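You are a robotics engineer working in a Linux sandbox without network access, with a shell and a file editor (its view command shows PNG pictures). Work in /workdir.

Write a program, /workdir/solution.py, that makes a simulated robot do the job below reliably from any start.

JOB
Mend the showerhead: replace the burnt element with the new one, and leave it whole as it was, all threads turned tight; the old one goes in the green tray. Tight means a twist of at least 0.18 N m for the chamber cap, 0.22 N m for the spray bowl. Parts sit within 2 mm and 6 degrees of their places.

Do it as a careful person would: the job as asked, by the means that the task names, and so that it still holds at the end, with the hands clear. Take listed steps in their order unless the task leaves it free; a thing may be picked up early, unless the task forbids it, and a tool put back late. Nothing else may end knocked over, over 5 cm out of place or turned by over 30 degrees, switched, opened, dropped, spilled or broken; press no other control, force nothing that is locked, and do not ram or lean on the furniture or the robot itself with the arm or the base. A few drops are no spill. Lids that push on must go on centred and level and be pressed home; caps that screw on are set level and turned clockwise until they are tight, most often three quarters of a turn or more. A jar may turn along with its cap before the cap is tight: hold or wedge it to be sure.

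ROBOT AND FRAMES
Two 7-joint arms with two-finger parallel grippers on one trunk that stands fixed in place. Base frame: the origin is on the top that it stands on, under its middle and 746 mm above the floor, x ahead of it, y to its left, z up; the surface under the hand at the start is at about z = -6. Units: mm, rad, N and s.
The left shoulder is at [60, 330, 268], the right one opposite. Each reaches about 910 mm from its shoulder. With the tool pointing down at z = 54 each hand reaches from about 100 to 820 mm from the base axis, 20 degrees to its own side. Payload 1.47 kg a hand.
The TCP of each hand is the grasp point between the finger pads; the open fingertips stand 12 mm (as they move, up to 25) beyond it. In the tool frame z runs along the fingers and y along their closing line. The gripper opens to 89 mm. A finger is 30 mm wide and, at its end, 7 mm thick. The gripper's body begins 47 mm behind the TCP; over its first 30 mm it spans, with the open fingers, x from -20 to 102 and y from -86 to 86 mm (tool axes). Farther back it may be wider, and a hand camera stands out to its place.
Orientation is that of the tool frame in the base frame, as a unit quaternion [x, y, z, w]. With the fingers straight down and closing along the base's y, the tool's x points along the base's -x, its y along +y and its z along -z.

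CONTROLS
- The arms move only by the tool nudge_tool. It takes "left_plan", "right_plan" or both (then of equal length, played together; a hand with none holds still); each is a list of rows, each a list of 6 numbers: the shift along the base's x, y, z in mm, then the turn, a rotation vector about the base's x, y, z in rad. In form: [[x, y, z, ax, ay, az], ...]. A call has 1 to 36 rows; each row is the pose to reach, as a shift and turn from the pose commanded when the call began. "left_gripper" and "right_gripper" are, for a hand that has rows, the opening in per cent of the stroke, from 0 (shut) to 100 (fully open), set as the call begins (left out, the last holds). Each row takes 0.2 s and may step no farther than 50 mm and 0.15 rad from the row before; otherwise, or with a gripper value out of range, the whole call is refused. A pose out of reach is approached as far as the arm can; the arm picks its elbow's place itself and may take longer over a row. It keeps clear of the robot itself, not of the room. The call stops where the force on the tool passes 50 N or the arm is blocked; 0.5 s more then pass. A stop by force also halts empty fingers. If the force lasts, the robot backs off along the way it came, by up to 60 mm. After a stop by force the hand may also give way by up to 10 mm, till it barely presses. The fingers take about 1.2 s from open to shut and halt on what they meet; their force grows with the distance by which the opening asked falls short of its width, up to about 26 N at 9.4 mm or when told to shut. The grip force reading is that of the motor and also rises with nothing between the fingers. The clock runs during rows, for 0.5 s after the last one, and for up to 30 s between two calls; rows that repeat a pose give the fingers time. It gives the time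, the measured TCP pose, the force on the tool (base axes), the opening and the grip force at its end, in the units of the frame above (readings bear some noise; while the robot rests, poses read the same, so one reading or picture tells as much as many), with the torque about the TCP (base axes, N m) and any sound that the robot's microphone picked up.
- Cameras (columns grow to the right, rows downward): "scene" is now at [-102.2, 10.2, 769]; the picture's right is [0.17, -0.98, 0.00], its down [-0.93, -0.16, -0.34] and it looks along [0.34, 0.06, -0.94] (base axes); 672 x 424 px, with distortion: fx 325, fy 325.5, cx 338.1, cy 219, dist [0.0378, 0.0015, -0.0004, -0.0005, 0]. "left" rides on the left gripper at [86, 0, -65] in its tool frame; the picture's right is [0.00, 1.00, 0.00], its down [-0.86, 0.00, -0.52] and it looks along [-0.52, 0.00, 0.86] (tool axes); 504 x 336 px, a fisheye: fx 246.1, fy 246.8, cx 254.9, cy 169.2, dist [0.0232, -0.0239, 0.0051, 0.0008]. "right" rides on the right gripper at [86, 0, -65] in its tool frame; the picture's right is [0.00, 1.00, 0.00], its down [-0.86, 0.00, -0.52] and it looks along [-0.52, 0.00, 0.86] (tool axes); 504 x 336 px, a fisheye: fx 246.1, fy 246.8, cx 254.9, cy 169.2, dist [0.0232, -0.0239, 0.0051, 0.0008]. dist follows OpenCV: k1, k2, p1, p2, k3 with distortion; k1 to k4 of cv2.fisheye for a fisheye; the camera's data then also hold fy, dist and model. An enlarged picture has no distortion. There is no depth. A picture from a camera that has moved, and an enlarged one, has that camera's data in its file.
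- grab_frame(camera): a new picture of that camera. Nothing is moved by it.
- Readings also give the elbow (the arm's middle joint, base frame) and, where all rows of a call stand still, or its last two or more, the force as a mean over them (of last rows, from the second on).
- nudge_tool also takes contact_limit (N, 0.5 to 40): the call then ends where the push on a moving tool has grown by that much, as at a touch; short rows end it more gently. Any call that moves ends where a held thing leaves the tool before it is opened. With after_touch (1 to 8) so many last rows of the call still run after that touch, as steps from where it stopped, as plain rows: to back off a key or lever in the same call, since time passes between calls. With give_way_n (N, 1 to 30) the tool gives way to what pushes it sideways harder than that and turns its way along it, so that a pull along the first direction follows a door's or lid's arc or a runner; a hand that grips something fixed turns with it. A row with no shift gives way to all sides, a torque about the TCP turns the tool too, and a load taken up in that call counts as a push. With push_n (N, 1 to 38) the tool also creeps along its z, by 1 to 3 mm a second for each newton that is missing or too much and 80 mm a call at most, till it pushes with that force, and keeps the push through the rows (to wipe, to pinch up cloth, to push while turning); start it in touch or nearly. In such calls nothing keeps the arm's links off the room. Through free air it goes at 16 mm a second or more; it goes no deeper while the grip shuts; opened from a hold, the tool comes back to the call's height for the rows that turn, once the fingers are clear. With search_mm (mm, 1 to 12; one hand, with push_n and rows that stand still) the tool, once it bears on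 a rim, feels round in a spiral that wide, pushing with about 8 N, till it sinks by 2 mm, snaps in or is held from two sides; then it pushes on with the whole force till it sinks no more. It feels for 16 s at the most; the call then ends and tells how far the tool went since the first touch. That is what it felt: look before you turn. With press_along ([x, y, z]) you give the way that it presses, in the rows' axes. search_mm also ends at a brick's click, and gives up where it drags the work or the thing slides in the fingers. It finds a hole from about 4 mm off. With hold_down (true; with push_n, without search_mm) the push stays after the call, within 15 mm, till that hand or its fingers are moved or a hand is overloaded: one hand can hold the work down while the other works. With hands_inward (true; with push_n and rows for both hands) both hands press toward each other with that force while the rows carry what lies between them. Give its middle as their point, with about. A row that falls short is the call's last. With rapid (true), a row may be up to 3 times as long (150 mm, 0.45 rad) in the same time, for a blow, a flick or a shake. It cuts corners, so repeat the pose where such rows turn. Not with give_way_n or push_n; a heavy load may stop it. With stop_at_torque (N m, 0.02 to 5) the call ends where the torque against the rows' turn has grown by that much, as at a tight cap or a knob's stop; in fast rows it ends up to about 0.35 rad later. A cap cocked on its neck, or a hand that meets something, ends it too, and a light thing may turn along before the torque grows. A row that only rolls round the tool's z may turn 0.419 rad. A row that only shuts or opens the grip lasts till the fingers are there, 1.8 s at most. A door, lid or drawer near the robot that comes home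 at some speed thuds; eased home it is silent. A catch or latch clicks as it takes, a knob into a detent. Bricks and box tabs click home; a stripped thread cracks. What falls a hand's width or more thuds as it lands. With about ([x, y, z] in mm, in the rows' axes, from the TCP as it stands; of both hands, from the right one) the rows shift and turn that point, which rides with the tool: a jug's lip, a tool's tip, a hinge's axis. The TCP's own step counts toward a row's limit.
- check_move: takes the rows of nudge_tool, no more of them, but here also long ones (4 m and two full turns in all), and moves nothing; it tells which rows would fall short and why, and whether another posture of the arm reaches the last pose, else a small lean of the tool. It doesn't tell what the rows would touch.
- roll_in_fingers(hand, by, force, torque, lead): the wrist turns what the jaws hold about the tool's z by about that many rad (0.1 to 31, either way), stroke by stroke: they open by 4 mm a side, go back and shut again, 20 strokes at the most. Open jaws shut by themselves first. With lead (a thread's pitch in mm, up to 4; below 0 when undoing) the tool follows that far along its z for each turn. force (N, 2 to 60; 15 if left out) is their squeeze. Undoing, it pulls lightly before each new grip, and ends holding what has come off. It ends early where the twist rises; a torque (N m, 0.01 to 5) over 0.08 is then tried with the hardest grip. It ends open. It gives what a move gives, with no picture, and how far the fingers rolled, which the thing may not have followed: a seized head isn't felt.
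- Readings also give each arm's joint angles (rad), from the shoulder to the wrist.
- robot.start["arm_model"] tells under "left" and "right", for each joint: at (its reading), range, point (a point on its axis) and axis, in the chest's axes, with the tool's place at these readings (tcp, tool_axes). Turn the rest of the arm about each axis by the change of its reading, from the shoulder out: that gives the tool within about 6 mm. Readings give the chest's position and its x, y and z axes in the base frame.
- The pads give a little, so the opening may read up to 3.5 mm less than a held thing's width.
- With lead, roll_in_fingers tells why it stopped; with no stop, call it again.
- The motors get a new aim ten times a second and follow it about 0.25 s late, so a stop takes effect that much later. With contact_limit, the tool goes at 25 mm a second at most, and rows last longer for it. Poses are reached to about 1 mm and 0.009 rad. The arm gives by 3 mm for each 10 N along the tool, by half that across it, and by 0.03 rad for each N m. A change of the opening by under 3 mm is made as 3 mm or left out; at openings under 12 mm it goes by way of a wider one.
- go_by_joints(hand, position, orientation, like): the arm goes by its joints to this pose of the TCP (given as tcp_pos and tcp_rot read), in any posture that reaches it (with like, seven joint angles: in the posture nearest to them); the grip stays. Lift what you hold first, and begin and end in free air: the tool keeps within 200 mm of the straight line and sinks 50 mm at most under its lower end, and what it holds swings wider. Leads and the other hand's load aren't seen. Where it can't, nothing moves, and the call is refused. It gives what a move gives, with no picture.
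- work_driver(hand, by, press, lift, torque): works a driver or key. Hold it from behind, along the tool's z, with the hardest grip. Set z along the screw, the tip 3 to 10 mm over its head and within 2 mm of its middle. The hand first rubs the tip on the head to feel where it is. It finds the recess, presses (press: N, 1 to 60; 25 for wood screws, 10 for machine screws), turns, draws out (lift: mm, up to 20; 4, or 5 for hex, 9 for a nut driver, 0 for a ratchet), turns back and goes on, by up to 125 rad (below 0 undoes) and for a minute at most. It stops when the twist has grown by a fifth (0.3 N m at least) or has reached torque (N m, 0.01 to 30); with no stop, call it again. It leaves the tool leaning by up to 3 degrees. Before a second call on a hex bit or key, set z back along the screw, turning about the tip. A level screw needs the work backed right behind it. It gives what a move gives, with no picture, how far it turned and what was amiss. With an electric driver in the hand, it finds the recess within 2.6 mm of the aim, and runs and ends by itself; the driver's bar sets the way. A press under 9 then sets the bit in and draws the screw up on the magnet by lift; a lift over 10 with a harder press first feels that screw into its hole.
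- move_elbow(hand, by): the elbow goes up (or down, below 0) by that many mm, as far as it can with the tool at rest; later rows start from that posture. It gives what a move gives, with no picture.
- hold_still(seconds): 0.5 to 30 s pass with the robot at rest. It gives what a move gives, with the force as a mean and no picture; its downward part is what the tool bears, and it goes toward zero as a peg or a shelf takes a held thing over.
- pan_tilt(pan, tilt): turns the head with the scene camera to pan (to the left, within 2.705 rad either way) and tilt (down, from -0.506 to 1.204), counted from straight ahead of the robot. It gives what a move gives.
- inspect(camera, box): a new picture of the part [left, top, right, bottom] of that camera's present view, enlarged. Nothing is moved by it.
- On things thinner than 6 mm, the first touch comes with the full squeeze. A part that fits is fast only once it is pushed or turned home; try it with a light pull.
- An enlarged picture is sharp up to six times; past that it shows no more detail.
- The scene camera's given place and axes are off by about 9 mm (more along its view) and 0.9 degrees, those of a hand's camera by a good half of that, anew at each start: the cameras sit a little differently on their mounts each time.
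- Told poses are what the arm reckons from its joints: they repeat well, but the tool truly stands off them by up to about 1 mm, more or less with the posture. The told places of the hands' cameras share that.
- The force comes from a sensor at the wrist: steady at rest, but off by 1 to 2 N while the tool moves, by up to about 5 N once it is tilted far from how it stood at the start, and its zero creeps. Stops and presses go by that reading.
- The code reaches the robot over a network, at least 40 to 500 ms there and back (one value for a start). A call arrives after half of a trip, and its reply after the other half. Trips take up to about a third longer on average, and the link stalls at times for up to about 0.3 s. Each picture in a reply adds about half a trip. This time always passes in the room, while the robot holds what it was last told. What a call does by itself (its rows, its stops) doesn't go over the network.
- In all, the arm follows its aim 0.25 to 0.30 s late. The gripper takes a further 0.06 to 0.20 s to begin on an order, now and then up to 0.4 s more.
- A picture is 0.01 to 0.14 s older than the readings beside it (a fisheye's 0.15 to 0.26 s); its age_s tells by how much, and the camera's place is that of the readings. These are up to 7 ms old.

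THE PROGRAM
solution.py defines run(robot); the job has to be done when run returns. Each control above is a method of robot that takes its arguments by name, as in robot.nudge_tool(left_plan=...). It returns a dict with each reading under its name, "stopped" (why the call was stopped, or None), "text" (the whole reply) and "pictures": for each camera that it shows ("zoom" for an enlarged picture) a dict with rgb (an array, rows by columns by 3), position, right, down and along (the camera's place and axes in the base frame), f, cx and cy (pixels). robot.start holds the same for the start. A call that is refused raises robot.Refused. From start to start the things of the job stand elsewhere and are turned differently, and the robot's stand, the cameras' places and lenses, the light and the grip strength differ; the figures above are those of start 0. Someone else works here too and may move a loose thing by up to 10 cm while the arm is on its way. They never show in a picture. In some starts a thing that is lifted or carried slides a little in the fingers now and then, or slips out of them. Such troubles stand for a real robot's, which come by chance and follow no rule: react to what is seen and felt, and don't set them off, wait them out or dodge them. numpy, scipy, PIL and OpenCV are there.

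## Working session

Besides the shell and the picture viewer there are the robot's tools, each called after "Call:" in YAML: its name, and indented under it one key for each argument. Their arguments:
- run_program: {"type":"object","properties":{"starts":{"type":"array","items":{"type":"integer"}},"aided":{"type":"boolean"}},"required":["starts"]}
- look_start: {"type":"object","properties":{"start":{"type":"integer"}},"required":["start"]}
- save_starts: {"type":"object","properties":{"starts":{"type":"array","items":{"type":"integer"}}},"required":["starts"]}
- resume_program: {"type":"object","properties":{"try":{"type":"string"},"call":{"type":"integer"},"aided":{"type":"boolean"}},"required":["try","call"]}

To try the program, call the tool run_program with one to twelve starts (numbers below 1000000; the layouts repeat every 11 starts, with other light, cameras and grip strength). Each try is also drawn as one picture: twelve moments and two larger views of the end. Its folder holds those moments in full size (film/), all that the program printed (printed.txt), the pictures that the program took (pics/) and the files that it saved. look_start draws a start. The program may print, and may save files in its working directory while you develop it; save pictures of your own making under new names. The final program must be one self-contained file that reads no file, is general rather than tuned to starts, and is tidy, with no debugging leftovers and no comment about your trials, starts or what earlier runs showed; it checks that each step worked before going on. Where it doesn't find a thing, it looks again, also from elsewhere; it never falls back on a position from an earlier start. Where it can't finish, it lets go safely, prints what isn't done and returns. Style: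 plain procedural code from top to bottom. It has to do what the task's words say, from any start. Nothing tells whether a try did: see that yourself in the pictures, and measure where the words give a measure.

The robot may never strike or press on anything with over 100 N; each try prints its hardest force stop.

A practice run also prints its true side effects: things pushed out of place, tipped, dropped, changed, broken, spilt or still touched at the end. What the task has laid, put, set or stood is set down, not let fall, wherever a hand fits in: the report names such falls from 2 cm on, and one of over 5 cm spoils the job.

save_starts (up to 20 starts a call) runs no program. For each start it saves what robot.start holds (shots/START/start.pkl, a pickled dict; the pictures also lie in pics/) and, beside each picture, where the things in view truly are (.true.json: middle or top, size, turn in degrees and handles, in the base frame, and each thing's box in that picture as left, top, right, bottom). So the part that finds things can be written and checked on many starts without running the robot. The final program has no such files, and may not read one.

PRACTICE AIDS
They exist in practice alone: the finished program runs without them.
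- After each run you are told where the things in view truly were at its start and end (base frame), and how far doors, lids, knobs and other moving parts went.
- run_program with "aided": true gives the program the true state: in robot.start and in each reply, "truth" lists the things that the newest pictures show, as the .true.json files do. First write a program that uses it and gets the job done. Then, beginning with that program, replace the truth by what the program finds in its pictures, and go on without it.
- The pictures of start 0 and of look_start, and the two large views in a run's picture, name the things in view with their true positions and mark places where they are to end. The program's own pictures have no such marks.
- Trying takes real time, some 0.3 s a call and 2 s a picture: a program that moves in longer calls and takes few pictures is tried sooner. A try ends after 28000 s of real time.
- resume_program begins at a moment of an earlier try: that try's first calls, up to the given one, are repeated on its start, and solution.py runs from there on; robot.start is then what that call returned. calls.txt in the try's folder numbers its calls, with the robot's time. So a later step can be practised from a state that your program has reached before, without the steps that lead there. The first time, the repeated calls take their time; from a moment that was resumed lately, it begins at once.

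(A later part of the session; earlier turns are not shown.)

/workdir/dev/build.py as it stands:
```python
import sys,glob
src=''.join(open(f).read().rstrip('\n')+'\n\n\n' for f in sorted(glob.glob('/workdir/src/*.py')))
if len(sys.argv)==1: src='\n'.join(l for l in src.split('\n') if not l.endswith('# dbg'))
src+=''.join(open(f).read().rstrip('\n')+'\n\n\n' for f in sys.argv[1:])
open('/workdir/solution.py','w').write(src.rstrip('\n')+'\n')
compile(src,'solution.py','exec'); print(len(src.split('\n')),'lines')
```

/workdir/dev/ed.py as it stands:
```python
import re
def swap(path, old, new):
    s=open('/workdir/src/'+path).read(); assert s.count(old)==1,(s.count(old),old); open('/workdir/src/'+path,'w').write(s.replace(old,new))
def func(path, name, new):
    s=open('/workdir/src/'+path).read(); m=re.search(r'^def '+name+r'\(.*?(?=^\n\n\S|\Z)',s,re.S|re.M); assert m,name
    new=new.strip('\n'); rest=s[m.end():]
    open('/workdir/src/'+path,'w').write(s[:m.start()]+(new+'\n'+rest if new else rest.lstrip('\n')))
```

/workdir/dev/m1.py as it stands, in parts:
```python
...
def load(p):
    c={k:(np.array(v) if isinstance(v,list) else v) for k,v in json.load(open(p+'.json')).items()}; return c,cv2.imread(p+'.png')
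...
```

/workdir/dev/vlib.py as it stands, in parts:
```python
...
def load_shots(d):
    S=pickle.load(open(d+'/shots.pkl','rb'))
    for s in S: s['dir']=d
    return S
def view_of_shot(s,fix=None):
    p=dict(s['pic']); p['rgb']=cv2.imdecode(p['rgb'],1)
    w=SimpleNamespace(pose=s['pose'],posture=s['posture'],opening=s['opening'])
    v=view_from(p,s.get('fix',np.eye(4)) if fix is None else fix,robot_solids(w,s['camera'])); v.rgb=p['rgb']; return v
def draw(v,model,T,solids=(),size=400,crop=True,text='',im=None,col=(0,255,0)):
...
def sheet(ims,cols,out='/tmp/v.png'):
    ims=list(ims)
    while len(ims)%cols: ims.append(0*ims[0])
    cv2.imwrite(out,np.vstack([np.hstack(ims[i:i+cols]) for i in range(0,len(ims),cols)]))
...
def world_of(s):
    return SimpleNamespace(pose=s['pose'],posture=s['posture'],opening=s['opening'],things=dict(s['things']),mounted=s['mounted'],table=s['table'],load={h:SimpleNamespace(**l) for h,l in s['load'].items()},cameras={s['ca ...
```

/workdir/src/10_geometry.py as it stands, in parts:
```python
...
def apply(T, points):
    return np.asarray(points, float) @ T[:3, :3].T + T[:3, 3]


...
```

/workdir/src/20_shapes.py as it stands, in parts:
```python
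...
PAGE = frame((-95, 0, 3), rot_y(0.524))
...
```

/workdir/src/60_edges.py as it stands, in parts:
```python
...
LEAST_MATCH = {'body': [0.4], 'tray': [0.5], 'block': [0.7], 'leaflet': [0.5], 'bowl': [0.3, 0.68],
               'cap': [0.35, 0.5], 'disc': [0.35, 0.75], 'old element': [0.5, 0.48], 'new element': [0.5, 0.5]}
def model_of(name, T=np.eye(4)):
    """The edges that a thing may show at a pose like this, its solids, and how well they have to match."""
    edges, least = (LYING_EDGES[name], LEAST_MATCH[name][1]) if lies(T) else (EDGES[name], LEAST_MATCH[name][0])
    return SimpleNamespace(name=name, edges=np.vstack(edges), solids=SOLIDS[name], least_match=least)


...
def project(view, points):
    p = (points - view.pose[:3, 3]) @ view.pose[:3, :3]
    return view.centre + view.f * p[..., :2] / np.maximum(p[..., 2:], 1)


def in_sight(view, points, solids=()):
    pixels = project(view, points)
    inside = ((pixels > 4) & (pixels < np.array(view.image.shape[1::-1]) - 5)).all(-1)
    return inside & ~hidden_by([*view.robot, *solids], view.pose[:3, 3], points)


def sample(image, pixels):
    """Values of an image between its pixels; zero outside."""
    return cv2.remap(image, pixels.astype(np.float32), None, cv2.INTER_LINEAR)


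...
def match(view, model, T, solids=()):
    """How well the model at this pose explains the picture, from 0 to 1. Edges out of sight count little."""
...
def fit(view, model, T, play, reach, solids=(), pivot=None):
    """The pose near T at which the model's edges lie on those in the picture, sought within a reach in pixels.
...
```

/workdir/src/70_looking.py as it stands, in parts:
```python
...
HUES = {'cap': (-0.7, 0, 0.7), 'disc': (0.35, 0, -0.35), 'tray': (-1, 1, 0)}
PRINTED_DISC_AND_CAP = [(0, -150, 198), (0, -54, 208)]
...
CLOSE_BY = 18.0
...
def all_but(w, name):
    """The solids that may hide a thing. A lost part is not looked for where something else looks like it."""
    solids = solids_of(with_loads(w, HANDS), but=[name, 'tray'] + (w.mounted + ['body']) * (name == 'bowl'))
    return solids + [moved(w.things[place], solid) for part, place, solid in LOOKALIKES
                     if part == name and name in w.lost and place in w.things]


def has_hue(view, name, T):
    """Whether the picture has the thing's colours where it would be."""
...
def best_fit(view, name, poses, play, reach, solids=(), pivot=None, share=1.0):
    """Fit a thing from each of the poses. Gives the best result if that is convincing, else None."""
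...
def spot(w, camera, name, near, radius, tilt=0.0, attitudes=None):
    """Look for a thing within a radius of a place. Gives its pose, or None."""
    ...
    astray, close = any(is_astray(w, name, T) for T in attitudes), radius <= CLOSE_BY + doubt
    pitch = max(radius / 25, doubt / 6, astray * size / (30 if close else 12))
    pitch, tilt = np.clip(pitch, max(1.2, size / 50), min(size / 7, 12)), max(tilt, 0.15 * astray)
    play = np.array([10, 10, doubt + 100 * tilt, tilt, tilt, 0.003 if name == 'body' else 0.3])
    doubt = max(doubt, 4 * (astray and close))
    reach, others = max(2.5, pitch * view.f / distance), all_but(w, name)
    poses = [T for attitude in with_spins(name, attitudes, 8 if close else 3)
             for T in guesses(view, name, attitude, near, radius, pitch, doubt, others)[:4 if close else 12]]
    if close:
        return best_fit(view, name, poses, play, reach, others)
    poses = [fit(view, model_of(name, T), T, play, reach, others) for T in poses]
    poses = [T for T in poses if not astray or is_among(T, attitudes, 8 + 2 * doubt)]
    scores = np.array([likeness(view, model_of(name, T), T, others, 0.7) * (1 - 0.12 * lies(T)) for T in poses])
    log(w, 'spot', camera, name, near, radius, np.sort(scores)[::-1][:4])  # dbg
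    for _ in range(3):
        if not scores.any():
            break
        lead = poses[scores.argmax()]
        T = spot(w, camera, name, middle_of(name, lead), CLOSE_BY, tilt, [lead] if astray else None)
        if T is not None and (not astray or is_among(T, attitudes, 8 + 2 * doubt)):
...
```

```bash
cd /workdir && cat > dev/h3.py <<'E'
exec(open('/workdir/dev/vlib.py').read())
log=lambda *a: None
import os
ims=[]
for s in pickle.load(open('/tmp/held.pkl','rb')):
    if (s['dir'][14:],s['call']) in (('037_start56',199),('039_start73',175)):
        hand=s['camera']; l=SimpleNamespace(**s['load'][hand]); T=s['pose'][hand]@l.in_tool; v=view_of_shot(s)
        ims.append(draw(v,model_of(l.name),T,size=300,text=f"{match(v,model_of(l.name),T):.2f} {has_hue(v,l.name,T)}"))
R=[]
for d in sorted(glob.glob('/workdir/runs/03[2-9]_start*')+glob.glob('/workdir/runs/040_start*')):
    if not os.path.exists(d+'/shots.pkl'): continue
    for s in load_shots(d):
        if s['tag']=='spot new element' and s.get('by') in('is_seated','look_closely') and 'new element' in s['things'] and s['truth'].get('new element',{}).get('tilt',99)<3:
            T=s['things']['new element']
            if np.linalg.norm(T[:2,3]-s['truth']['new element']['centre'][:2])>8: continue
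            w=world_of(s); w.lost={}; v=view_of_shot(s); zoom=lambda *a: v
            LEAST_MATCH['new element'][0]=0.1
            F=spot(w,s['camera'],'new element',T[:2,3],CLOSE_BY,tilt=0.02*(s['by']=='is_seated'))
            if F is None: F=T
            m=model_of('new element'); sol=all_but(w,'new element'); sc=match(v,m,F,sol)
            R.append((sc,s['by'],d[14:],s['call'],apply(F,(0,0,31))-s['truth']['new element']['centre'],draw(v,m,F,sol,size=300,text=f"{d[14:]} {sc:.2f}")))
R.sort(key=lambda r:r[0])
for r in R[:25]: print(round(r[0],2),*r[1:-1])
print(len(R),[ (r[2],r[3],r[4]) for r in R if np.abs(r[4]).max()>2.5])
sheet(ims+[r[-1] for r in R[:13]],5)
E
python3 dev/h3.py
```

```text
0.4 is_seated 037_start45 284 [-3.39  1.84 -1.41]
0.45 is_seated 032_start55 267 [-2.78  1.11 -1.48]
0.46 look_closely 040_start79 404 [  6.18  -0.99 -12.21]
0.5 is_seated 035_start40 295 [ 0.01 -0.26 -0.81]
0.54 is_seated 037_start56 354 [-2.11 -0.61 -2.93]
0.56 look_closely 033_start51 321 [ 1.27 -1.21 -1.7 ]
0.56 is_seated 040_start73 461 [-0.15  0.62 -0.15]
0.57 look_closely 039_start69 411 [ 3.36 -0.43 -3.47]
0.6 look_closely 037_start61 277 [ 0.33  0.75 -1.5 ]
0.6 look_closely 037_start61 298 [-0.24  0.22 -1.33]
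0.6 is_seated 038_start75 396 [-0.39  2.13 -4.58]
0.6 look_closely 037_start61 294 [-0.15  0.1  -1.44]
0.62 look_closely 037_start51 271 [-0.56 -1.17 -3.06]
0.63 look_closely 040_start66 318 [  5.48  -7.09 -12.2 ]
0.64 look_closely 032_start50 258 [-0.97  0.36 -0.98]
0.64 look_closely 039_start71 245 [ 1.43 -1.37 -2.37]
0.64 look_closely 039_start71 408 [-0.21  0.07 -2.25]
0.65 look_closely 039_start69 255 [-0.13 -0.24 -1.67]
0.65 is_seated 038_start68 327 [ 1.7 -0.2 -3. ]
0.65 look_closely 040_start73 434 [-0.19 -0.24 -1.94]
0.65 look_closely 037_start58 261 [-0.45  0.69 -2.7 ]
0.65 is_seated 037_start58 282 [-0.59 -0.52 -2.92]
0.66 look_closely 040_start79 424 [-3.08 -1.85 -3.44]
0.66 look_closely 039_start67 352 [ 1.81  0.03 -3.57]
0.66 look_closely 040_start73 272 [ 0.05 -0.34 -1.74]
124 [('037_start45', 284, array([-3.39,  1.84, -1.41])), ('032_start55', 267, array([-2.78,  1.11, -1.48])), ('040_start79', 404, array([  6.18,  -0.99, -12.21])), ('037_start56', 354, array([-2.11, -0.61, -2.93])), ('039_start69', 411, array([ 3.36, -0.43, -3.47])), ('038_start75', 396, array([-0.39,  2.13, -4.58])), ('037_start51', 271, array([-0.56, -1.17, -3.06])), ('040_start66', 318, array([  5.48,  -7.09, -12.2 ])), ('038_start68', 327, array([ 1.7, -0.2, -3. ])), ('037_start58', 261, array([-0.45,  0.69, -2.7 ])), ('037_start58', 282, array([-0.59, -0.52, -2.92])), ('040_start79', 424, array([-3.08, -1.85, -3.44])), ('039_start67', 352, array([ 1.81,  0.03, -3.57])), ('039_start13', 542, array([ -1.1 ,  -5.9 , -10.35])), ('039_start71', 428, array([-0.74,  0.64, -3.29])), ('034_start42', 375, array([-1.94, -0.34, -4.  ])), ('040_start66', 339, array([ 2.62, -1.59, -1.16])), ('035_start40', 275, array([ 0.27, -0.45, -2.5 ])), ('039_start67', 278, array([-0.25,  0.07, -3.3 ])), ('038_start75',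 392, array([-3.16,  0.7 , -4.79])), ('037_start60', 332, array([ 0.15,  0.74, -3.35])), ('039_start67', 386, array([ 0.77, -0.44, -2.53])), ('040_start81', 388, array([-0.44, -0.19, -2.54])), ('039_start67', 356, array([ 1.17, -0.98, -3.74])), ('032_start49', 268, array([ 1.39,  1.44, -5.72]))]
```

View /tmp/v.png

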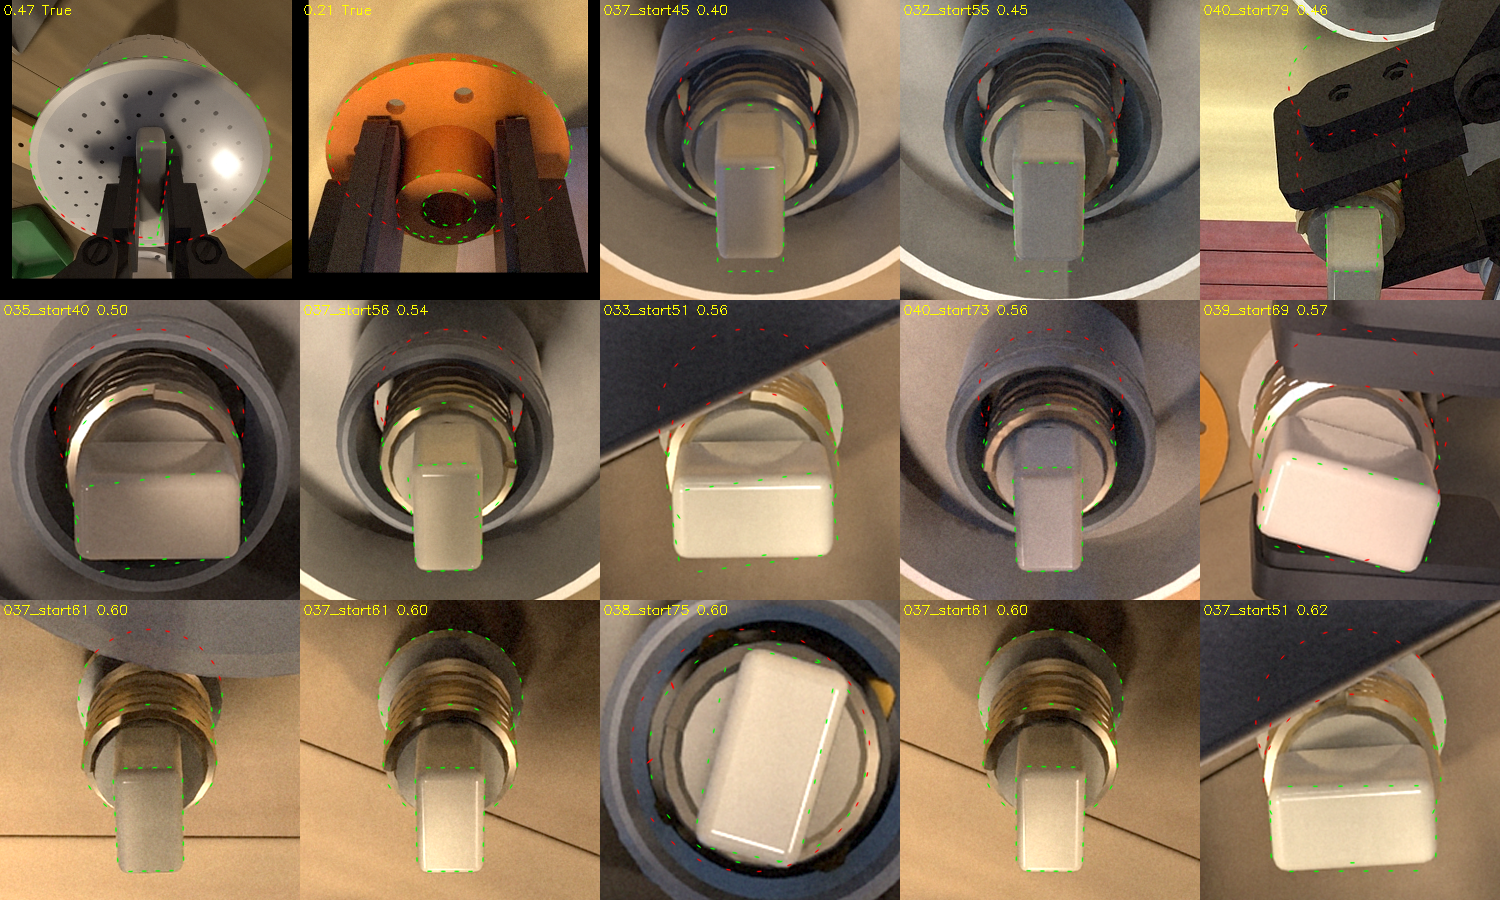

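```bash
cd /workdir && cat > /tmp/e.py <<'E'
exec(open('/workdir/dev/ed.py').read())
swap('70_looking.py','''    if close:
        return best_fit(view, name, poses, play, reach, others)
''','''    if close:
        expected = [w.things[name]] if name in w.things and name not in w.lost else []
        return best_fit(view, name, expected + poses, play, reach, others)
''')
E
python3 /tmp/e.py; python3 dev/h3.py | cut -c1-900 | sed -n '1,14p;26p'; grep -h "SEAT new" runs/03[4-9]_*/log.txt runs/040_*/log.txt | cut -c1-80
```

```text
0.4 is_seated 037_start45 284 [-3.39  1.84 -1.41]
0.46 look_closely 040_start79 404 [  6.18  -0.99 -12.21]
0.47 is_seated 032_start55 267 [-2.76  2.   -0.08]
0.56 is_seated 040_start73 461 [-0.15  0.62 -0.15]
0.6 look_closely 037_start61 277 [ 0.33  0.75 -1.5 ]
0.6 look_closely 037_start61 298 [-0.24  0.22 -1.33]
0.6 look_closely 037_start61 294 [-0.15  0.1  -1.44]
0.64 look_closely 039_start71 408 [-0.21  0.07 -2.25]
0.65 look_closely 039_start69 255 [-0.13 -0.24 -1.67]
0.65 look_closely 040_start73 434 [-0.19 -0.24 -1.94]
0.65 look_closely 037_start58 261 [-0.45  0.69 -2.7 ]
0.65 look_closely 039_start69 411 [-0.67  0.44  1.8 ]
0.65 is_seated 037_start58 282 [-0.59 -0.52 -2.92]
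0.66 look_closely 040_start79 424 [-3.08 -1.85 -3.44]
124 [('037_start45', 284, array([-3.39,  1.84, -1.41])), ('040_start79', 404, array([  6.18,  -0.99, -12.21])), ('032_start55', 267, array([-2.76,  2.  , -0.08])), ('037_start58', 261, array([-0.45,  0.69, -2.7 ])), ('037_start58', 282, array([-0.59, -0.52, -2.92])), ('040_start79', 424, array([-3.08, -1.85, -3.44])), ('039_start67', 352, array([ 1.81,  0.03, -3.57])), ('039_start71', 428, array([-0.74,  0.64, -3.29])), ('034_start42', 375, array([-1.94, -0.34, -4.  ])), ('040_start66', 339, array([ 2.62, -1.59, -1.16])), ('035_start40', 275, array([ 0.27, -0.45, -2.5 ])), ('039_start67', 278, array([-0.25,  0.07, -3.3 ])), ('040_start66', 318, array([ 4.16, -5.25, -8.14])), ('037_start51', 271, array([-0.9 , -1.03, -3.57])), ('037_start60', 332, array([ 0.15,  0.74, -3.35])), ('038_start75', 392, array([-3.03,  0.51, -4.64])), ('039_start67', 386, array([ 0.77, -0.44, -2.53])), ('040_st
375  736.9 SEAT new element [-2.23  0.45 -1.34] 1.75
363  588.5 SEAT new element [-0.3   0.61 -0.25] 0.29
295  565.7 SEAT new element [-0.03  0.33  1.34] 0.61
284  543.1 SEAT new element [ 1.15 -0.02  0.25] 0.24
299  500.0 SEAT new element [0.38 1.09 0.61] 0.16
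354  662.8 SEAT new element [ 0.11 -1.54  0.24] 1.39
322  558.1 SEAT new element [-1.83  0.37 -0.5 ] 1.84
282  464.3 SEAT new element [-0.47  0.33 -0.3 ] 0.16
358  624.2 SEAT new element [-0.71  0.23 -1.02] 1.74
375  685.9 SEAT new element [ 0.88  4.52 -1.19] 0.83
381  694.3 SEAT new element [ 1.09  0.12 -0.01] 0.5
317  522.1 SEAT new element [ 3.06 -0.15  0.68] 1.96
321  525.6 SEAT new element [0.85 0.68 0.32] 0.67
294  602.3 SEAT new element [ 1.63  0.7  -0.4 ] 1.02
303  532.3 SEAT new element [ 0.94  0.32 -0.82] 1.1
306  502.5 SEAT new element [0.17 0.11 0.1 ] 0.35
294  602.4 SEAT new element [1.38 0.84 0.37] 0.73
327  551.4 SEAT new element [-0.09  0.86  0.75] 0.47
384  698.8 SEAT new element [ 1.13 -0.48 -0.07] 0.21
392  750.1 SEAT new element [-2.02  1.8  -3.12] 1.34
396  754.9 SEAT new element [ 0.73 -0.49  0.98] 1.6
365  670.1 SEAT new element [ 0.46  0.33 -0.19] 0.43
595 1295.5 SEAT new element [ 0.28  1.15 -3.08] 2.97
599 1301.7 SEAT new element [ 1.73 -0.37  1.9 ] 1.17
386  716.1 SEAT new element [0.49 2.03 0.83] 0.76
450  915.5 SEAT new element [-0.08  2.06  1.26] 0.7
428  870.6 SEAT new element [-1.61  0.18 -1.9 ] 0.2
387  663.8 SEAT new element [-0.53 -0.65 -0.  ] 0.96
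461  888.4 SEAT new element [-0.76 -1.15 -1.98] 0.84
517  994.5 SEAT new element [-0.69 -1.05  0.02] 0.51
333  598.7 SEAT new element [-0.9   0.79  0.66] 0.52
412  831.4 SEAT new element [-0.13  0.34  0.83] 1.13
```

```bash
cd /workdir && python3 dev/build.py dev/dbg.py
```

```text
2230 lines
```

Call:
run_program:
  starts: [97,99,100,101,102,103,104,105,106,107,108,109]
  aided: true

```text
start 97: the program ran to its end; ended at 1063 s after 511 calls; force stops 0; side effects: none; picture: runs/042_start97/film.png
truly, at the start (base frame, mm): showerhead body middle [122.0, -173.0, 29.0], turned -91.0 degrees; new element middle [229.0, -469.0, 29.0], turned 48.0 degrees; spray bowl middle [121.0, -211.0, 88.0], turned -91.0 degrees; green tray top [90.0, -531.0, 2.0], turned -89.0 degrees; showerhead leaflet middle [433.0, -107.0, 131.0], turned -78.0 degrees
truly, at the end (base frame, mm): showerhead body middle [125.0, -164.0, 29.0], turned -92.0 degrees; new element middle [124.0, -202.0, 56.0], turned 87.0 degrees; spray bowl middle [124.0, -202.0, 88.0], turned -90.0 degrees; burnt element middle [97.0, -530.0, 17.0], turned 69.0 degrees; green tray top [92.0, -526.0, 2.0], turned -88.0 degrees; small wooden block middle [209.0, -362.0, 5.0], turned -94.0 degrees
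SLID cap [-0.92  0.09 -0.5 ] 3 592.1
The showerhead is mended.
END new [ 0  0 58]t0 bowl[ 0  0 90]t0 old t 95 (24, 21, 406) (109, 322) cpu 56

start 99: the program ran to its end; ended at 808 s after 384 calls; force stops 0; side effects: none; picture: runs/042_start99/film.png
truly, at the start (base frame, mm): showerhead body middle [184.0, 90.0, 25.0], turned -102.0 degrees; new element middle [287.0, 79.0, 25.0], turned -155.0 degrees; spray bowl middle [176.0, 53.0, 84.0], turned -102.0 degrees; green tray top [107.0, -146.0, -2.0], turned -124.0 degrees; showerhead leaflet middle [458.0, 41.0, 127.0], turned -102.0 degrees; small wooden block middle [236.0, -103.0, 1.0], turned -97.0 degrees; tray middle [107.0, -146.0, 8.0], turned -124.0 degrees
truly, at the end (base frame, mm): showerhead body middle [183.0, 91.0, 25.0], turned -102.0 degrees; new element middle [176.0, 54.0, 52.0], turned -102.0 degrees; spray bowl middle [175.0, 53.0, 84.0], turned -100.0 degrees; burnt element middle [103.0, -141.0, 12.0], turned -109.0 degrees; green tray top [107.0, -141.0, -2.0], turned -126.0 degrees
The showerhead is mended.
END new [ 1  1 58]t0 bowl[ 0  0 90]t0 old t 95 (31, 21, 135) (171, 53) cpu 36

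start 100: the program ran to its end; ended at 883 s after 461 calls; force stops 0; side effects: none; picture: runs/042_start100/film.png
truly, at the start (base frame, mm): showerhead body middle [159.0, 169.0, 26.0], turned -87.0 degrees; new element middle [149.0, -9.0, 26.0], turned -130.0 degrees; spray bowl middle [162.0, 130.0, 84.0], turned -87.0 degrees; green tray top [42.0, -146.0, -1.0], turned -136.0 degrees; showerhead leaflet middle [465.0, 109.0, 127.0], turned -105.0 degrees; small wooden block middle [224.0, -88.0, 2.0], turned -97.0 degrees
truly, at the end (base frame, mm): showerhead body middle [158.0, 168.0, 26.0], turned -85.0 degrees; spray bowl middle [161.0, 130.0, 84.0], turned -86.0 degrees; burnt element middle [38.0, -150.0, 13.0], turned -68.0 degrees; green tray top [42.0, -146.0, -1.0], turned -136.0 degrees
SLID cap [ 1.   -0.01  6.68] 1 577.8
The showerhead is mended.
END new [ 0  1 58]t0 bowl[ 0  0 89]t0 old t 95 (30, 21, 162) (174, 52) cpu 42

start 101: the program ran to its end; ended at 833 s after 474 calls; force stops 0; side effects: none; picture: runs/042_start101/film.png
truly, at the start (base frame, mm): showerhead body middle [137.0, 131.0, 30.0], turned -102.0 degrees; new element middle [341.0, -84.0, 30.0], turned 23.0 degrees; spray bowl middle [129.0, 94.0, 88.0], turned -102.0 degrees; green tray top [60.0, -163.0, 3.0], turned -120.0 degrees; showerhead leaflet middle [439.0, 200.0, 131.0], turned -97.0 degrees; small wooden block middle [233.0, -58.0, 6.0], turned -92.0 degrees
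truly, at the end (base frame, mm): showerhead body middle [135.0, 132.0, 30.0], turned -101.0 degrees; new element middle [128.0, 94.0, 57.0], turned 78.0 degrees; spray bowl middle [128.0, 94.0, 89.0], turned -100.0 degrees; burnt element middle [57.0, -163.0, 17.0], turned -53.0 degrees; green tray top [60.0, -163.0, 3.0], turned -120.0 degrees
SLID new element [-0.57  0.25  3.79] 0 520.9
The showerhead is mended.
END new [ 0  0 58]t0 bowl[ 0  0 90]t0 old t 95 (36, 22, 325) (164, 290) cpu 48

start 102: the program ran to its end; ended at 779 s after 458 calls; force stops 0; side effects: shower holder was pushed out of place; picture: runs/042_start102/film.png
truly, at the start (base frame, mm): showerhead body middle [125.0, 134.0, 29.0], turned -89.0 degrees; new element middle [141.0, -9.0, 29.0], turned -161.0 degrees; spray bowl middle [126.0, 96.0, 88.0], turned -89.0 degrees; green tray top [9.0, -147.0, 2.0], turned -94.0 degrees; showerhead leaflet middle [460.0, 124.0, 131.0], turned -100.0 degrees; small wooden block middle [204.0, -76.0, 5.0], turned -96.0 degrees
truly, at the end (base frame, mm): showerhead body middle [124.0, 135.0, 29.0], turned -89.0 degrees; new element middle [125.0, 97.0, 56.0], turned -89.0 degrees; spray bowl middle [125.0, 97.0, 88.0], turned -85.0 degrees; burnt element middle [3.0, -144.0, 17.0], turned 107.0 degrees; green tray top [6.0, -143.0, 2.0], turned -96.0 degrees
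The bowl slipped out of the right hand.
SLIP at [276. -67. 136.] now [292.0, -107.0, 43.0] tilt 0 627.1
The showerhead is mended.
END new [ 0  0 58]t0 bowl[ 0  0 90]t0 old t 95 (29, 21, 361) (109, 248) cpu 57

start 103: the program ran to its end; ended at 992 s after 547 calls; force stops 0; side effects: none; picture: runs/042_start103/film.png
truly, at the start (base frame, mm): showerhead body middle [223.0, 275.0, 24.0], turned -137.0 degrees; new element middle [370.0, -56.0, 24.0], turned -91.0 degrees; spray bowl middle [194.0, 249.0, 83.0], turned -137.0 degrees; green tray top [139.0, -124.0, -3.0], turned -92.0 degrees; showerhead leaflet middle [484.0, 226.0, 126.0], turned -95.0 degrees; small wooden block middle [246.0, 11.0, 0.0], turned -96.0 degrees; tray middle [139.0, -124.0, 7.0], turned -92.0 degrees
truly, at the end (base frame, mm): showerhead body middle [223.0, 276.0, 24.0], turned -139.0 degrees; new element middle [195.0, 251.0, 51.0], turned -140.0 degrees; spray bowl middle [194.0, 251.0, 83.0], turned -136.0 degrees; burnt element middle [144.0, -127.0, 12.0], turned -83.0 degrees; green tray top [139.0, -124.0, -3.0], turned -92.0 degrees
The showerhead is mended.
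END new [ 1  0 58]t0 bowl[ 0  0 90]t0 old t 95 (45, 27, 360) (166, 334) cpu 64

start 104: the program ran to its end; ended at 788 s after 406 calls; force stops 0; side effects: none; picture: runs/042_start104/film.png
truly, at the start (base frame, mm): showerhead body middle [172.0, 202.0, 27.0], turned -88.0 degrees; new element middle [44.0, 118.0, 27.0], turned -129.0 degrees; spray bowl middle [174.0, 164.0, 85.0], turned -88.0 degrees; green tray top [86.0, -144.0, 0.0], turned -62.0 degrees; showerhead leaflet middle [424.0, 138.0, 128.0], turned -78.0 degrees; small wooden block middle [205.0, -11.0, 3.0], turned -96.0 degrees
truly, at the end (base frame, mm): showerhead body middle [171.0, 201.0, 27.0], turned -89.0 degrees; new element middle [172.0, 163.0, 54.0], turned -88.0 degrees; spray bowl middle [172.0, 163.0, 85.0], turned -90.0 degrees; burnt element middle [82.0, -151.0, 14.0], turned -78.0 degrees; green tray top [86.0, -150.0, 0.0], turned -60.0 degrees
The showerhead is mended.
END new [ 0  0 58]t0 bowl[ 0  0 89]t0 old t 95 (31, 21, 330) (117, 240) cpu 36

start 105: the program ran to its end; ended at 875 s after 444 calls; force stops 0; side effects: none; picture: runs/042_start105/film.png
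truly, at the start (base frame, mm): showerhead body middle [176.0, 152.0, 29.0], turned -60.0 degrees; new element middle [178.0, 2.0, 29.0], turned 89.0 degrees; spray bowl middle [195.0, 118.0, 88.0], turned -60.0 degrees; green tray top [50.0, -175.0, 2.0], turned -119.0 degrees; showerhead leaflet middle [443.0, -52.0, 131.0], turned -92.0 degrees; small wooden block middle [236.0, -142.0, 5.0], turned -93.0 degrees
truly, at the end (base frame, mm): showerhead body middle [175.0, 151.0, 29.0], turned -61.0 degrees; spray bowl middle [194.0, 117.0, 88.0], turned -59.0 degrees; burnt element middle [46.0, -176.0, 17.0], turned -75.0 degrees; green tray top [49.0, -173.0, 2.0], turned -120.0 degrees
The showerhead is mended.
END new [-1  0 58]t0 bowl[ 0  0 90]t0 old t 95 (26, 21, 232) (156, 252) cpu 42

start 106: the program ran to its end; ended at 793 s after 469 calls; force stops 0; side effects: none; picture: runs/042_start106/film.png
truly, at the start (base frame, mm): showerhead body middle [165.0, 142.0, 27.0], turned -52.0 degrees; new element middle [104.0, -15.0, 27.0], turned 155.0 degrees; spray bowl middle [189.0, 111.0, 85.0], turned -52.0 degrees; green tray top [74.0, -152.0, 0.0], turned -104.0 degrees; showerhead leaflet middle [388.0, 127.0, 128.0], turned -88.0 degrees; small wooden block middle [213.0, -25.0, 3.0], turned -89.0 degrees
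truly, at the end (base frame, mm): showerhead body middle [164.0, 140.0, 27.0], turned -52.0 degrees; spray bowl middle [188.0, 109.0, 85.0], turned -52.0 degrees; burnt element middle [82.0, -153.0, 14.0], turned 76.0 degrees; green tray top [74.0, -152.0, 0.0], turned -104.0 degrees
The showerhead is mended.
END new [ 0  0 58]t0 bowl[ 0 -1 89]t0 old t 95 (25, 21, 160) (139, 266) cpu 45

start 107: the program ran to its end; ended at 820 s after 451 calls; force stops 0; side effects: none; picture: runs/042_start107/film.png
truly, at the start (base frame, mm): showerhead body middle [104.0, 179.0, 22.0], turned -88.0 degrees; new element middle [193.0, 37.0, 22.0], turned 49.0 degrees; spray bowl middle [106.0, 140.0, 81.0], turned -88.0 degrees; green tray top [85.0, -127.0, -5.0], turned -86.0 degrees; showerhead leaflet middle [385.0, 37.0, 124.0], turned -85.0 degrees; small wooden block middle [213.0, -81.0, -2.0], turned -84.0 degrees
truly, at the end (base frame, mm): showerhead body middle [120.0, 173.0, 22.0], turned -99.0 degrees; new element middle [115.0, 135.0, 49.0], turned 82.0 degrees; spray bowl middle [114.0, 134.0, 81.0], turned -97.0 degrees; burnt element middle [81.0, -127.0, 10.0], turned 94.0 degrees; green tray top [85.0, -128.0, -5.0], turned -86.0 degrees
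SLID bowl [ 0.96 -0.13 -3.5 ] 0 305.2
The showerhead is mended.
END new [ 1  0 58]t0 bowl[ 0 -1 90]t0 old t 95 (24, 21, 379) (109, 258) cpu 47

start 108: the program ran to its end; ended at 1007 s after 525 calls; force stops 0; side effects: none; picture: runs/042_start108/film.png
truly, at the start (base frame, mm): showerhead body middle [122.0, -173.0, 28.0], turned -91.0 degrees; new element middle [229.0, -469.0, 28.0], turned 48.0 degrees; spray bowl middle [121.0, -211.0, 87.0], turned -91.0 degrees; showerhead leaflet middle [433.0, -107.0, 130.0], turned -78.0 degrees
truly, at the end (base frame, mm): showerhead body middle [125.0, -164.0, 28.0], turned -92.0 degrees; new element middle [124.0, -203.0, 55.0], turned 88.0 degrees; spray bowl middle [123.0, -203.0, 87.0], turned -97.0 degrees; burnt element middle [94.0, -527.0, 16.0], turned 73.0 degrees; green tray top [92.0, -526.0, 1.0], turned -88.0 degrees; small wooden block middle [209.0, -362.0, 4.0], turned -94.0 degrees
The showerhead is mended.
END new [ 0 -1 58]t0 bowl[-1 -1 90]t0 old t 95 (25, 21, 366) (109, 330) cpu 55

start 109: the program ran to its end; ended at 36 s after 22 calls; force stops 0; side effects: none; picture: runs/042_start109/film.png
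truly, at the start (base frame, mm): showerhead body middle [147.0, -132.0, 22.0], turned 90.0 degrees; new element middle [140.0, 18.0, 22.0], turned 32.0 degrees; spray bowl middle [147.0, -93.0, 81.0], turned 90.0 degrees; green tray top [193.0, 136.0, -5.0], turned 55.0 degrees
truly, at the end (base frame, mm): showerhead body middle [147.0, -132.0, 22.0], turned 90.0 degrees; new element middle [140.0, 18.0, 22.0], turned 32.0 degrees; spray bowl middle [147.0, -93.0, 81.0], turned 90.0 degrees; green tray top [193.0, 136.0, -5.0], turned 55.0 degrees
CRASH ValueError('need at least one array to concatenate') vstack:292 < inside_table:733 < hover:1268 < seek:1485 < find:1497 < locate_showerhead:1581
Not done: take off the spray bowl, take off the baffle disc, take off the chamber cap, lay the burnt element in the tray, plug in the new element, screw the chamber cap tight, put back the baffle disc, screw the spray bowl tight.
END new [ -7 112  31]t0 bowl[ 0  0 90]t0 old t None (999,) (999,) cpu 11
```

```bash
cd /workdir && cat runs/042_start109/log.txt | head -20 | cut -c1-150; awk '$1>=350' runs/042_start102/log.txt | grep -v "settle\|do up" | cut -c1-170 | head -50; grep "SEEN\|set down" runs/042_start102/log.txt | cut -c1-120 | sed -n 10,40p; tail -9 runs/042_start102/log.txt
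```

```text
 10   14.5 spot scene leaflet (400, 0) 450 [0. 0. 0. 0.]
 13   19.3 spot scene leaflet (-400, 0) 450 [0. 0. 0. 0.]
 16   27.6 spot scene leaflet (0, 600) 450 [0. 0. 0. 0.]
 19   32.2 spot scene leaflet (0, -600) 450 [0. 0. 0. 0.]
 20   32.2 spot scene bowl [200  50] 210 [0.81 0.67 0.61 0.26]
 21   32.2 best fit bowl True 1.55
 22   32.2 body [147.0, -132.0, 22.0] 90.0 0 [-9.0, 53.0]
 22   32.2 new element [140.0, 18.0, 22.0] 32.0 0 [-9.0, 53.0]
 22   32.2 bowl [147.0, -93.0, 81.0] 90.0 0 [37.0, 126.0]
 22   32.2 tray [193.0, 136.0, -5.0] 55.0 0 [-9.0, 19.0]
351  606.2 best fit body True 2.17
351  606.2 SEEN body [0.12 0.6  0.89] err [ 0.46 -0.03 -0.81] -0.3 tilt 0
352  606.2 best fit disc True 2.46
352  606.2 SEAT disc [ 0.16  0.05 -0.27] 0.15
355  611.4 travel right 13 [ 325.54 -172.72  158.3     0.64    0.  ] True
356  611.4 best fit bowl True 2.23
356  611.4 SEEN bowl [ 0.55  1.29 -0.11] err [ 1.09  1.57 -1.82] -0.4 tilt 0
366  625.5      > go_by_joints stopped (right hand): the held thing left the tool; the commanded pose is now the measured one
369  627.1 spot right bowl [276.13 -68.49] 120 [0.85 0.85 0.85 0.84]
370  627.1 best fit bowl True 2.2
372  637.8 travel right 10 [ 249.74 -148.19  243.06    0.02    0.35] True
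373  637.8 spot right bowl [ 292.46 -105.82] 30 [0.94 0.94 0.94 0.93]
374  637.8 best fit bowl True 2.39
374  637.8 SEEN bowl [0. 0. 0.] err [ 0.37  0.92 -1.25] 0.3 tilt 0
377  647.1 travel right 12 [ 292.37 -106.08  158.3     0.51    0.  ] True
378  647.1 best fit bowl True 2.23
378  647.1 SEEN bowl [ 0.56 -0.04  0.11] err [ 0.92  0.89 -1.59] 0.2 tilt 0
388  663.0 swing right True [160.44  97.33 231.4   -1.68   0.  ]
390  663.0 best fit bowl True 2.58
390  663.0 HELD bowl [-0.97  0.37  0.06] 0.21 true [-1.04  1.03 -2.5 ] 0
393  672.0      > nudge_tool stopped in row 13 (right hand): touch
393  672.0 touch bowl 6.13 [ 0.3  0.5 -1.9]
420  728.8      > nudge_tool stopped in row 20 (right hand): the torque grew by the amount asked; the commanded pose is now the measured one
425  734.8 tight 9.23 0.36 [ 0.1 -0.2 -0.5]
425  734.8 seated bowl -0.8 [ 0.1 -0.2 -0.5]
428  737.8 best fit bowl True 2.15
428  737.8 SEAT bowl [-0.89  0.3  -0.2 ] 0.17
440  759.2 travel right 27 [158.9   98.1  202.5   -1.54   0.  ] True
442  760.6 travel right 3 [158.9   98.1  202.5   -1.54   0.  ] True
443  760.6 best fit bowl True 2.18
443  760.6 SEEN bowl [0.84 0.36 1.26] err [-0.06  0.44 -1.24] 0.1 tilt 0
451  771.6 shifted 6 [ 0.4  1.3 -0.2] 0.04
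454  774.6 best fit bowl True 2.15
454  774.6 SEEN bowl [0.32 0.61 0.77] err [ 0.75  0.3  -0.93] -0.3 tilt 0
458  779.2 body [124.0, 135.0, 29.0] -89.0 0 [-2.0, 60.0]
458  779.2 new element [125.0, 97.0, 56.0] -89.0 0 [25.0, 87.0]
458  779.2 bowl [125.0, 97.0, 88.0] -85.0 0 [43.0, 132.0]
458  779.2 leaflet [462.0, 125.0, 131.0] -100.0 0 [-2.0, 264.0]
458  779.2 block [143.0, -65.0, 5.0] -113.0 0 [-2.0, 12.0]
458  779.2 tray [6.0, -143.0, 2.0] -96.0 0 [-2.0, 26.0]
458  779.2 disc [125.0, 97.0, 102.0] -90.0 0 [93.0, 110.0]
458  779.2 cap [125.0, 97.0, 78.0] -58.0 0 [50.0, 105.0]
458  779.2 old element [3.0, -144.0, 17.0] 107.0 95 [-4.0, 37.0]
 44   69.5 SEEN body [0. 0. 0.] err [ 0.43  1.08 -1.7 ] -0.0 tilt 0
 48   69.5 SEEN leaflet [ 6.29 -5.23  4.32] err [-1.12 -0.5   2.62] -1.1 tilt 0
 56   88.7 SEEN tray [0. 0. 0.] err [-0.74  1.95 -1.39] 0.2 tilt 0
 71  111.5 SEEN new element [0. 0. 0.] err [ 0.12  0.71 -0.78] -0.2 tilt 0
 85  132.4 SEEN block [0. 0. 0.] err [ 0.94  0.86 -1.33] 0.1 tilt 0
 97  150.9 SEEN bowl [-0.39 -0.01  0.16] err [-0.28  0.58 -1.54] 0.2 tilt 0
108  165.2 SEEN bowl [-0.   -0.55 -0.18] err [ 0.24  0.1  -1.88] 0.2 tilt 0
127  192.9 SEEN bowl [-0.07 -0.47 -0.52] err [ 0.17 -0.36 -2.22] 0.2 tilt 0
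167  277.5 set down True -0.86 [-0.2 -0.5  0.6]
170  280.7 SEEN bowl [-0.52  0.41  0.14] err [ 0.54  0.28 -2.42] -0.4 tilt 0
174  285.9 SEEN disc [ 0.07 -0.68  0.09] err [ 0.32 -1.05 -1.61] 89.8 tilt 0
185  306.7 set down True 0.83 [ 0.  -0.7  0.8]
188  310.0 SEEN disc [-0.02  0.09 -0.81] err [ 0.31 -1.06 -1.69] 89.8 tilt 0
193  316.5 SEEN cap [-0.39  1.8   0.1 ] err [-0.21  1.44 -1.6 ] 89.8 tilt 0
228  386.6 set down True 0.86 [-0.1 -0.5  0.9]
231  389.8 SEEN cap [ 0.42  0.26 -0.16] err [ 1.13  1.05 -1.01] 88.6 tilt 0
235  394.3 SEEN body [ 0.27 -0.47  0.98] err [ 1.29  0.34 -0.72] -0.2 tilt 0
246  417.1 SEEN tray [-2.01 -1.53 -0.48] err [-2.76  0.42 -2.18] 0.2 tilt 0
253  433.4 SEEN tray [ 3.08  3.48 -0.97] err [ 3.32 -0.1  -2.67] 0.1 tilt 0
258  440.0 SEEN new element [-0.07 -0.22  0.13] err [ 0.05  0.49 -1.57] -0.5 tilt 0
269  454.6 SEEN body [-0.49 -0.76  0.75] err [ 0.8  -0.42 -0.95] -0.3 tilt 0
277  470.1 SEEN body [ 0.18 -0.17  0.64] err [ 0.98 -0.6  -1.06] -0.3 tilt 0
282  476.6 SEEN cap [-0.16 -1.02  0.33] err [ 0.97  0.03 -1.37] 88.6 tilt 0
294  493.4 SEEN body [-0.26  0.32  0.73] err [ 0.73 -0.28 -0.98] -0.3 tilt 0
330  575.8 SEEN body [-0.42 -0.08  0.6 ] err [ 0.31 -0.36 -1.1 ] -0.3 tilt 0
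335  580.2 SEEN disc [0.58 0.35 0.11] err [ 0.89 -0.71 -1.59] 89.8 tilt 0
345  593.4 SEEN body [ 0.02 -0.27  0.59] err [ 0.33 -0.63 -1.11] -0.3 tilt 0
351  606.2 SEEN body [0.12 0.6  0.89] err [ 0.46 -0.03 -0.81] -0.3 tilt 0
356  611.4 SEEN bowl [ 0.55  1.29 -0.11] err [ 1.09  1.57 -1.82] -0.4 tilt 0
374  637.8 SEEN bowl [0. 0. 0.] err [ 0.37  0.92 -1.25] 0.3 tilt 0
378  647.1 SEEN bowl [ 0.56 -0.04  0.11] err [ 0.92  0.89 -1.59] 0.2 tilt 0
458  779.2 body [124.0, 135.0, 29.0] -89.0 0 [-2.0, 60.0]
458  779.2 new element [125.0, 97.0, 56.0] -89.0 0 [25.0, 87.0]
458  779.2 bowl [125.0, 97.0, 88.0] -85.0 0 [43.0, 132.0]
458  779.2 leaflet [462.0, 125.0, 131.0] -100.0 0 [-2.0, 264.0]
458  779.2 block [143.0, -65.0, 5.0] -113.0 0 [-2.0, 12.0]
458  779.2 tray [6.0, -143.0, 2.0] -96.0 0 [-2.0, 26.0]
458  779.2 disc [125.0, 97.0, 102.0] -90.0 0 [93.0, 110.0]
458  779.2 cap [125.0, 97.0, 78.0] -58.0 0 [50.0, 105.0]
458  779.2 old element [3.0, -144.0, 17.0] 107.0 95 [-4.0, 37.0]
```

View /workdir/runs/042_start102/film.png

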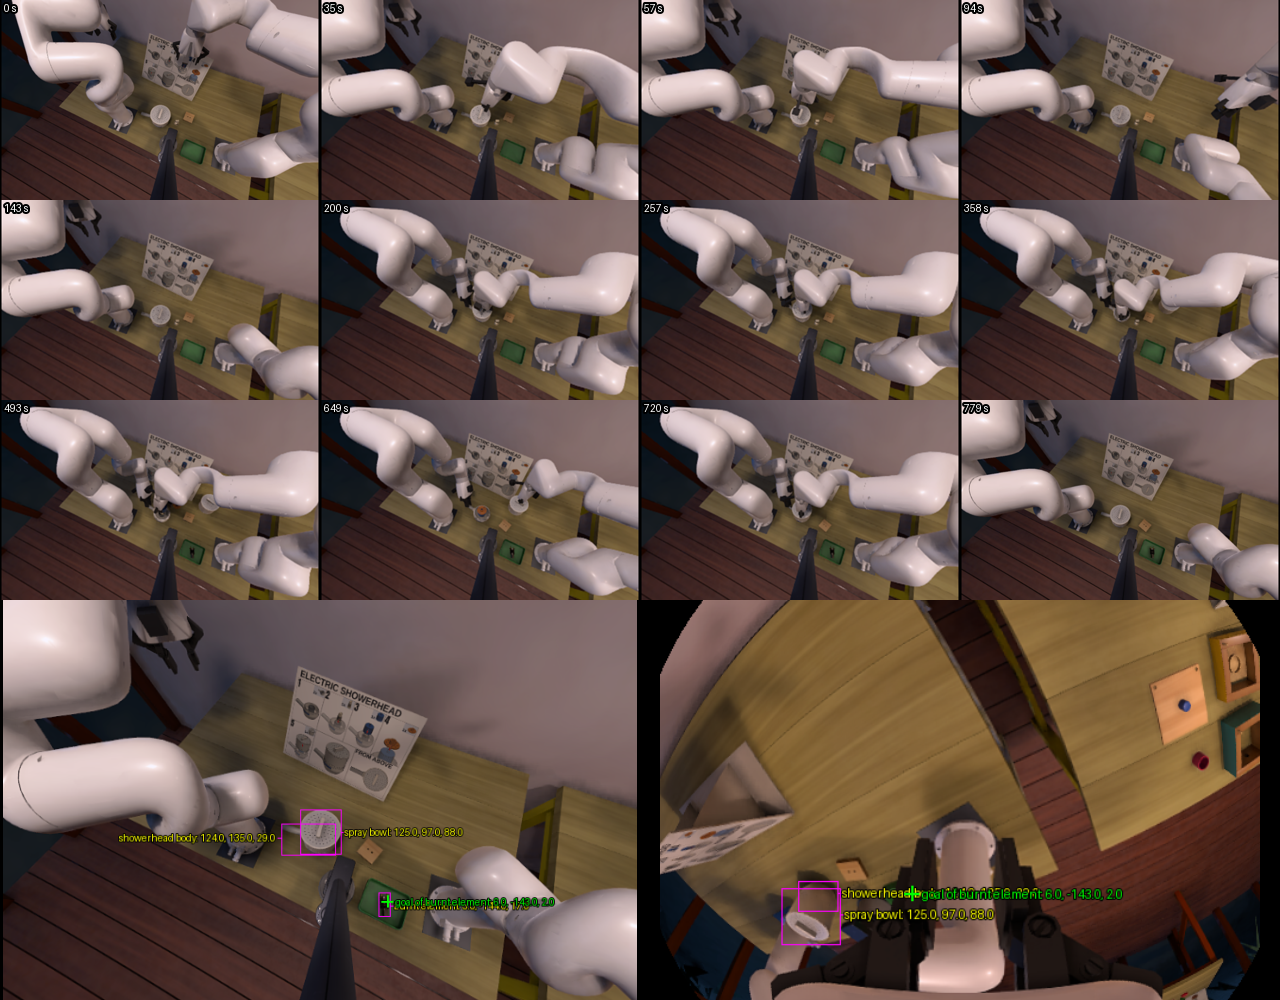

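```bash
cd /workdir && cat > /tmp/q.py <<'E'
exec(open('/workdir/dev/vlib.py').read())
ims=[]
T=[s for s in load_shots('/workdir/runs/040_start76') if 'leaflet' in s['things']][-1]['things']['leaflet']; print(T)
for d in ('042_start109','040_start76'):
  for s in load_shots('/workdir/runs/'+d)[:4]:
    v=view_of_shot(s); m=model_of('leaflet')
    F=fit(v,m,T,np.array([10,10,12,0,0,.3]),10)
    print(d,s['tag'],s['near'],match(v,m,F),has_hue(v,'leaflet',F), in_sight(v,apply(F @ PAGE, PRINTED_DISC_AND_CAP)), sample(v.image, project(v, apply(F @ PAGE, PRINTED_DISC_AND_CAP))[None])[0]@HUES['disc'])
    ims.append(draw(v,m,F,size=400,crop=False))
sheet(ims,4)
E
python3 /tmp/q.py
```

```text
[[  -0.95   -0.32    0.   -248.19]
 [   0.32   -0.95    0.   -127.64]
 [   0.      0.      1.     -4.94]
 [   0.      0.      0.      1.  ]]
042_start109 spot leaflet (400, 0) 0.0 False [False False] [0.01 0.  ]
042_start109 spot leaflet (-400, 0) 0.8064647781457691 True [ True  True] [ 0.28 -0.07]
042_start109 spot leaflet (0, 600) 0.595962706394942 True [ True False] [ 0.25 -0.09]
042_start109 spot leaflet (0, -600) 0.7100743447882344 True [ True  True] [ 0.27 -0.08]
040_start76 spot leaflet (400, 0) 0.0 False [False False] [0. 0.]
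040_start76 spot leaflet (-400, 0) 0.564681727857562 True [ True  True] [ 0.3  -0.11]
040_start76 spot leaflet [-246.91 -136.1 ] 0.5486088685574234 True [ True  True] [ 0.29 -0.1 ]
040_start76 spot bowl [200  50] 0.0 False [False False] [0. 0.]
```

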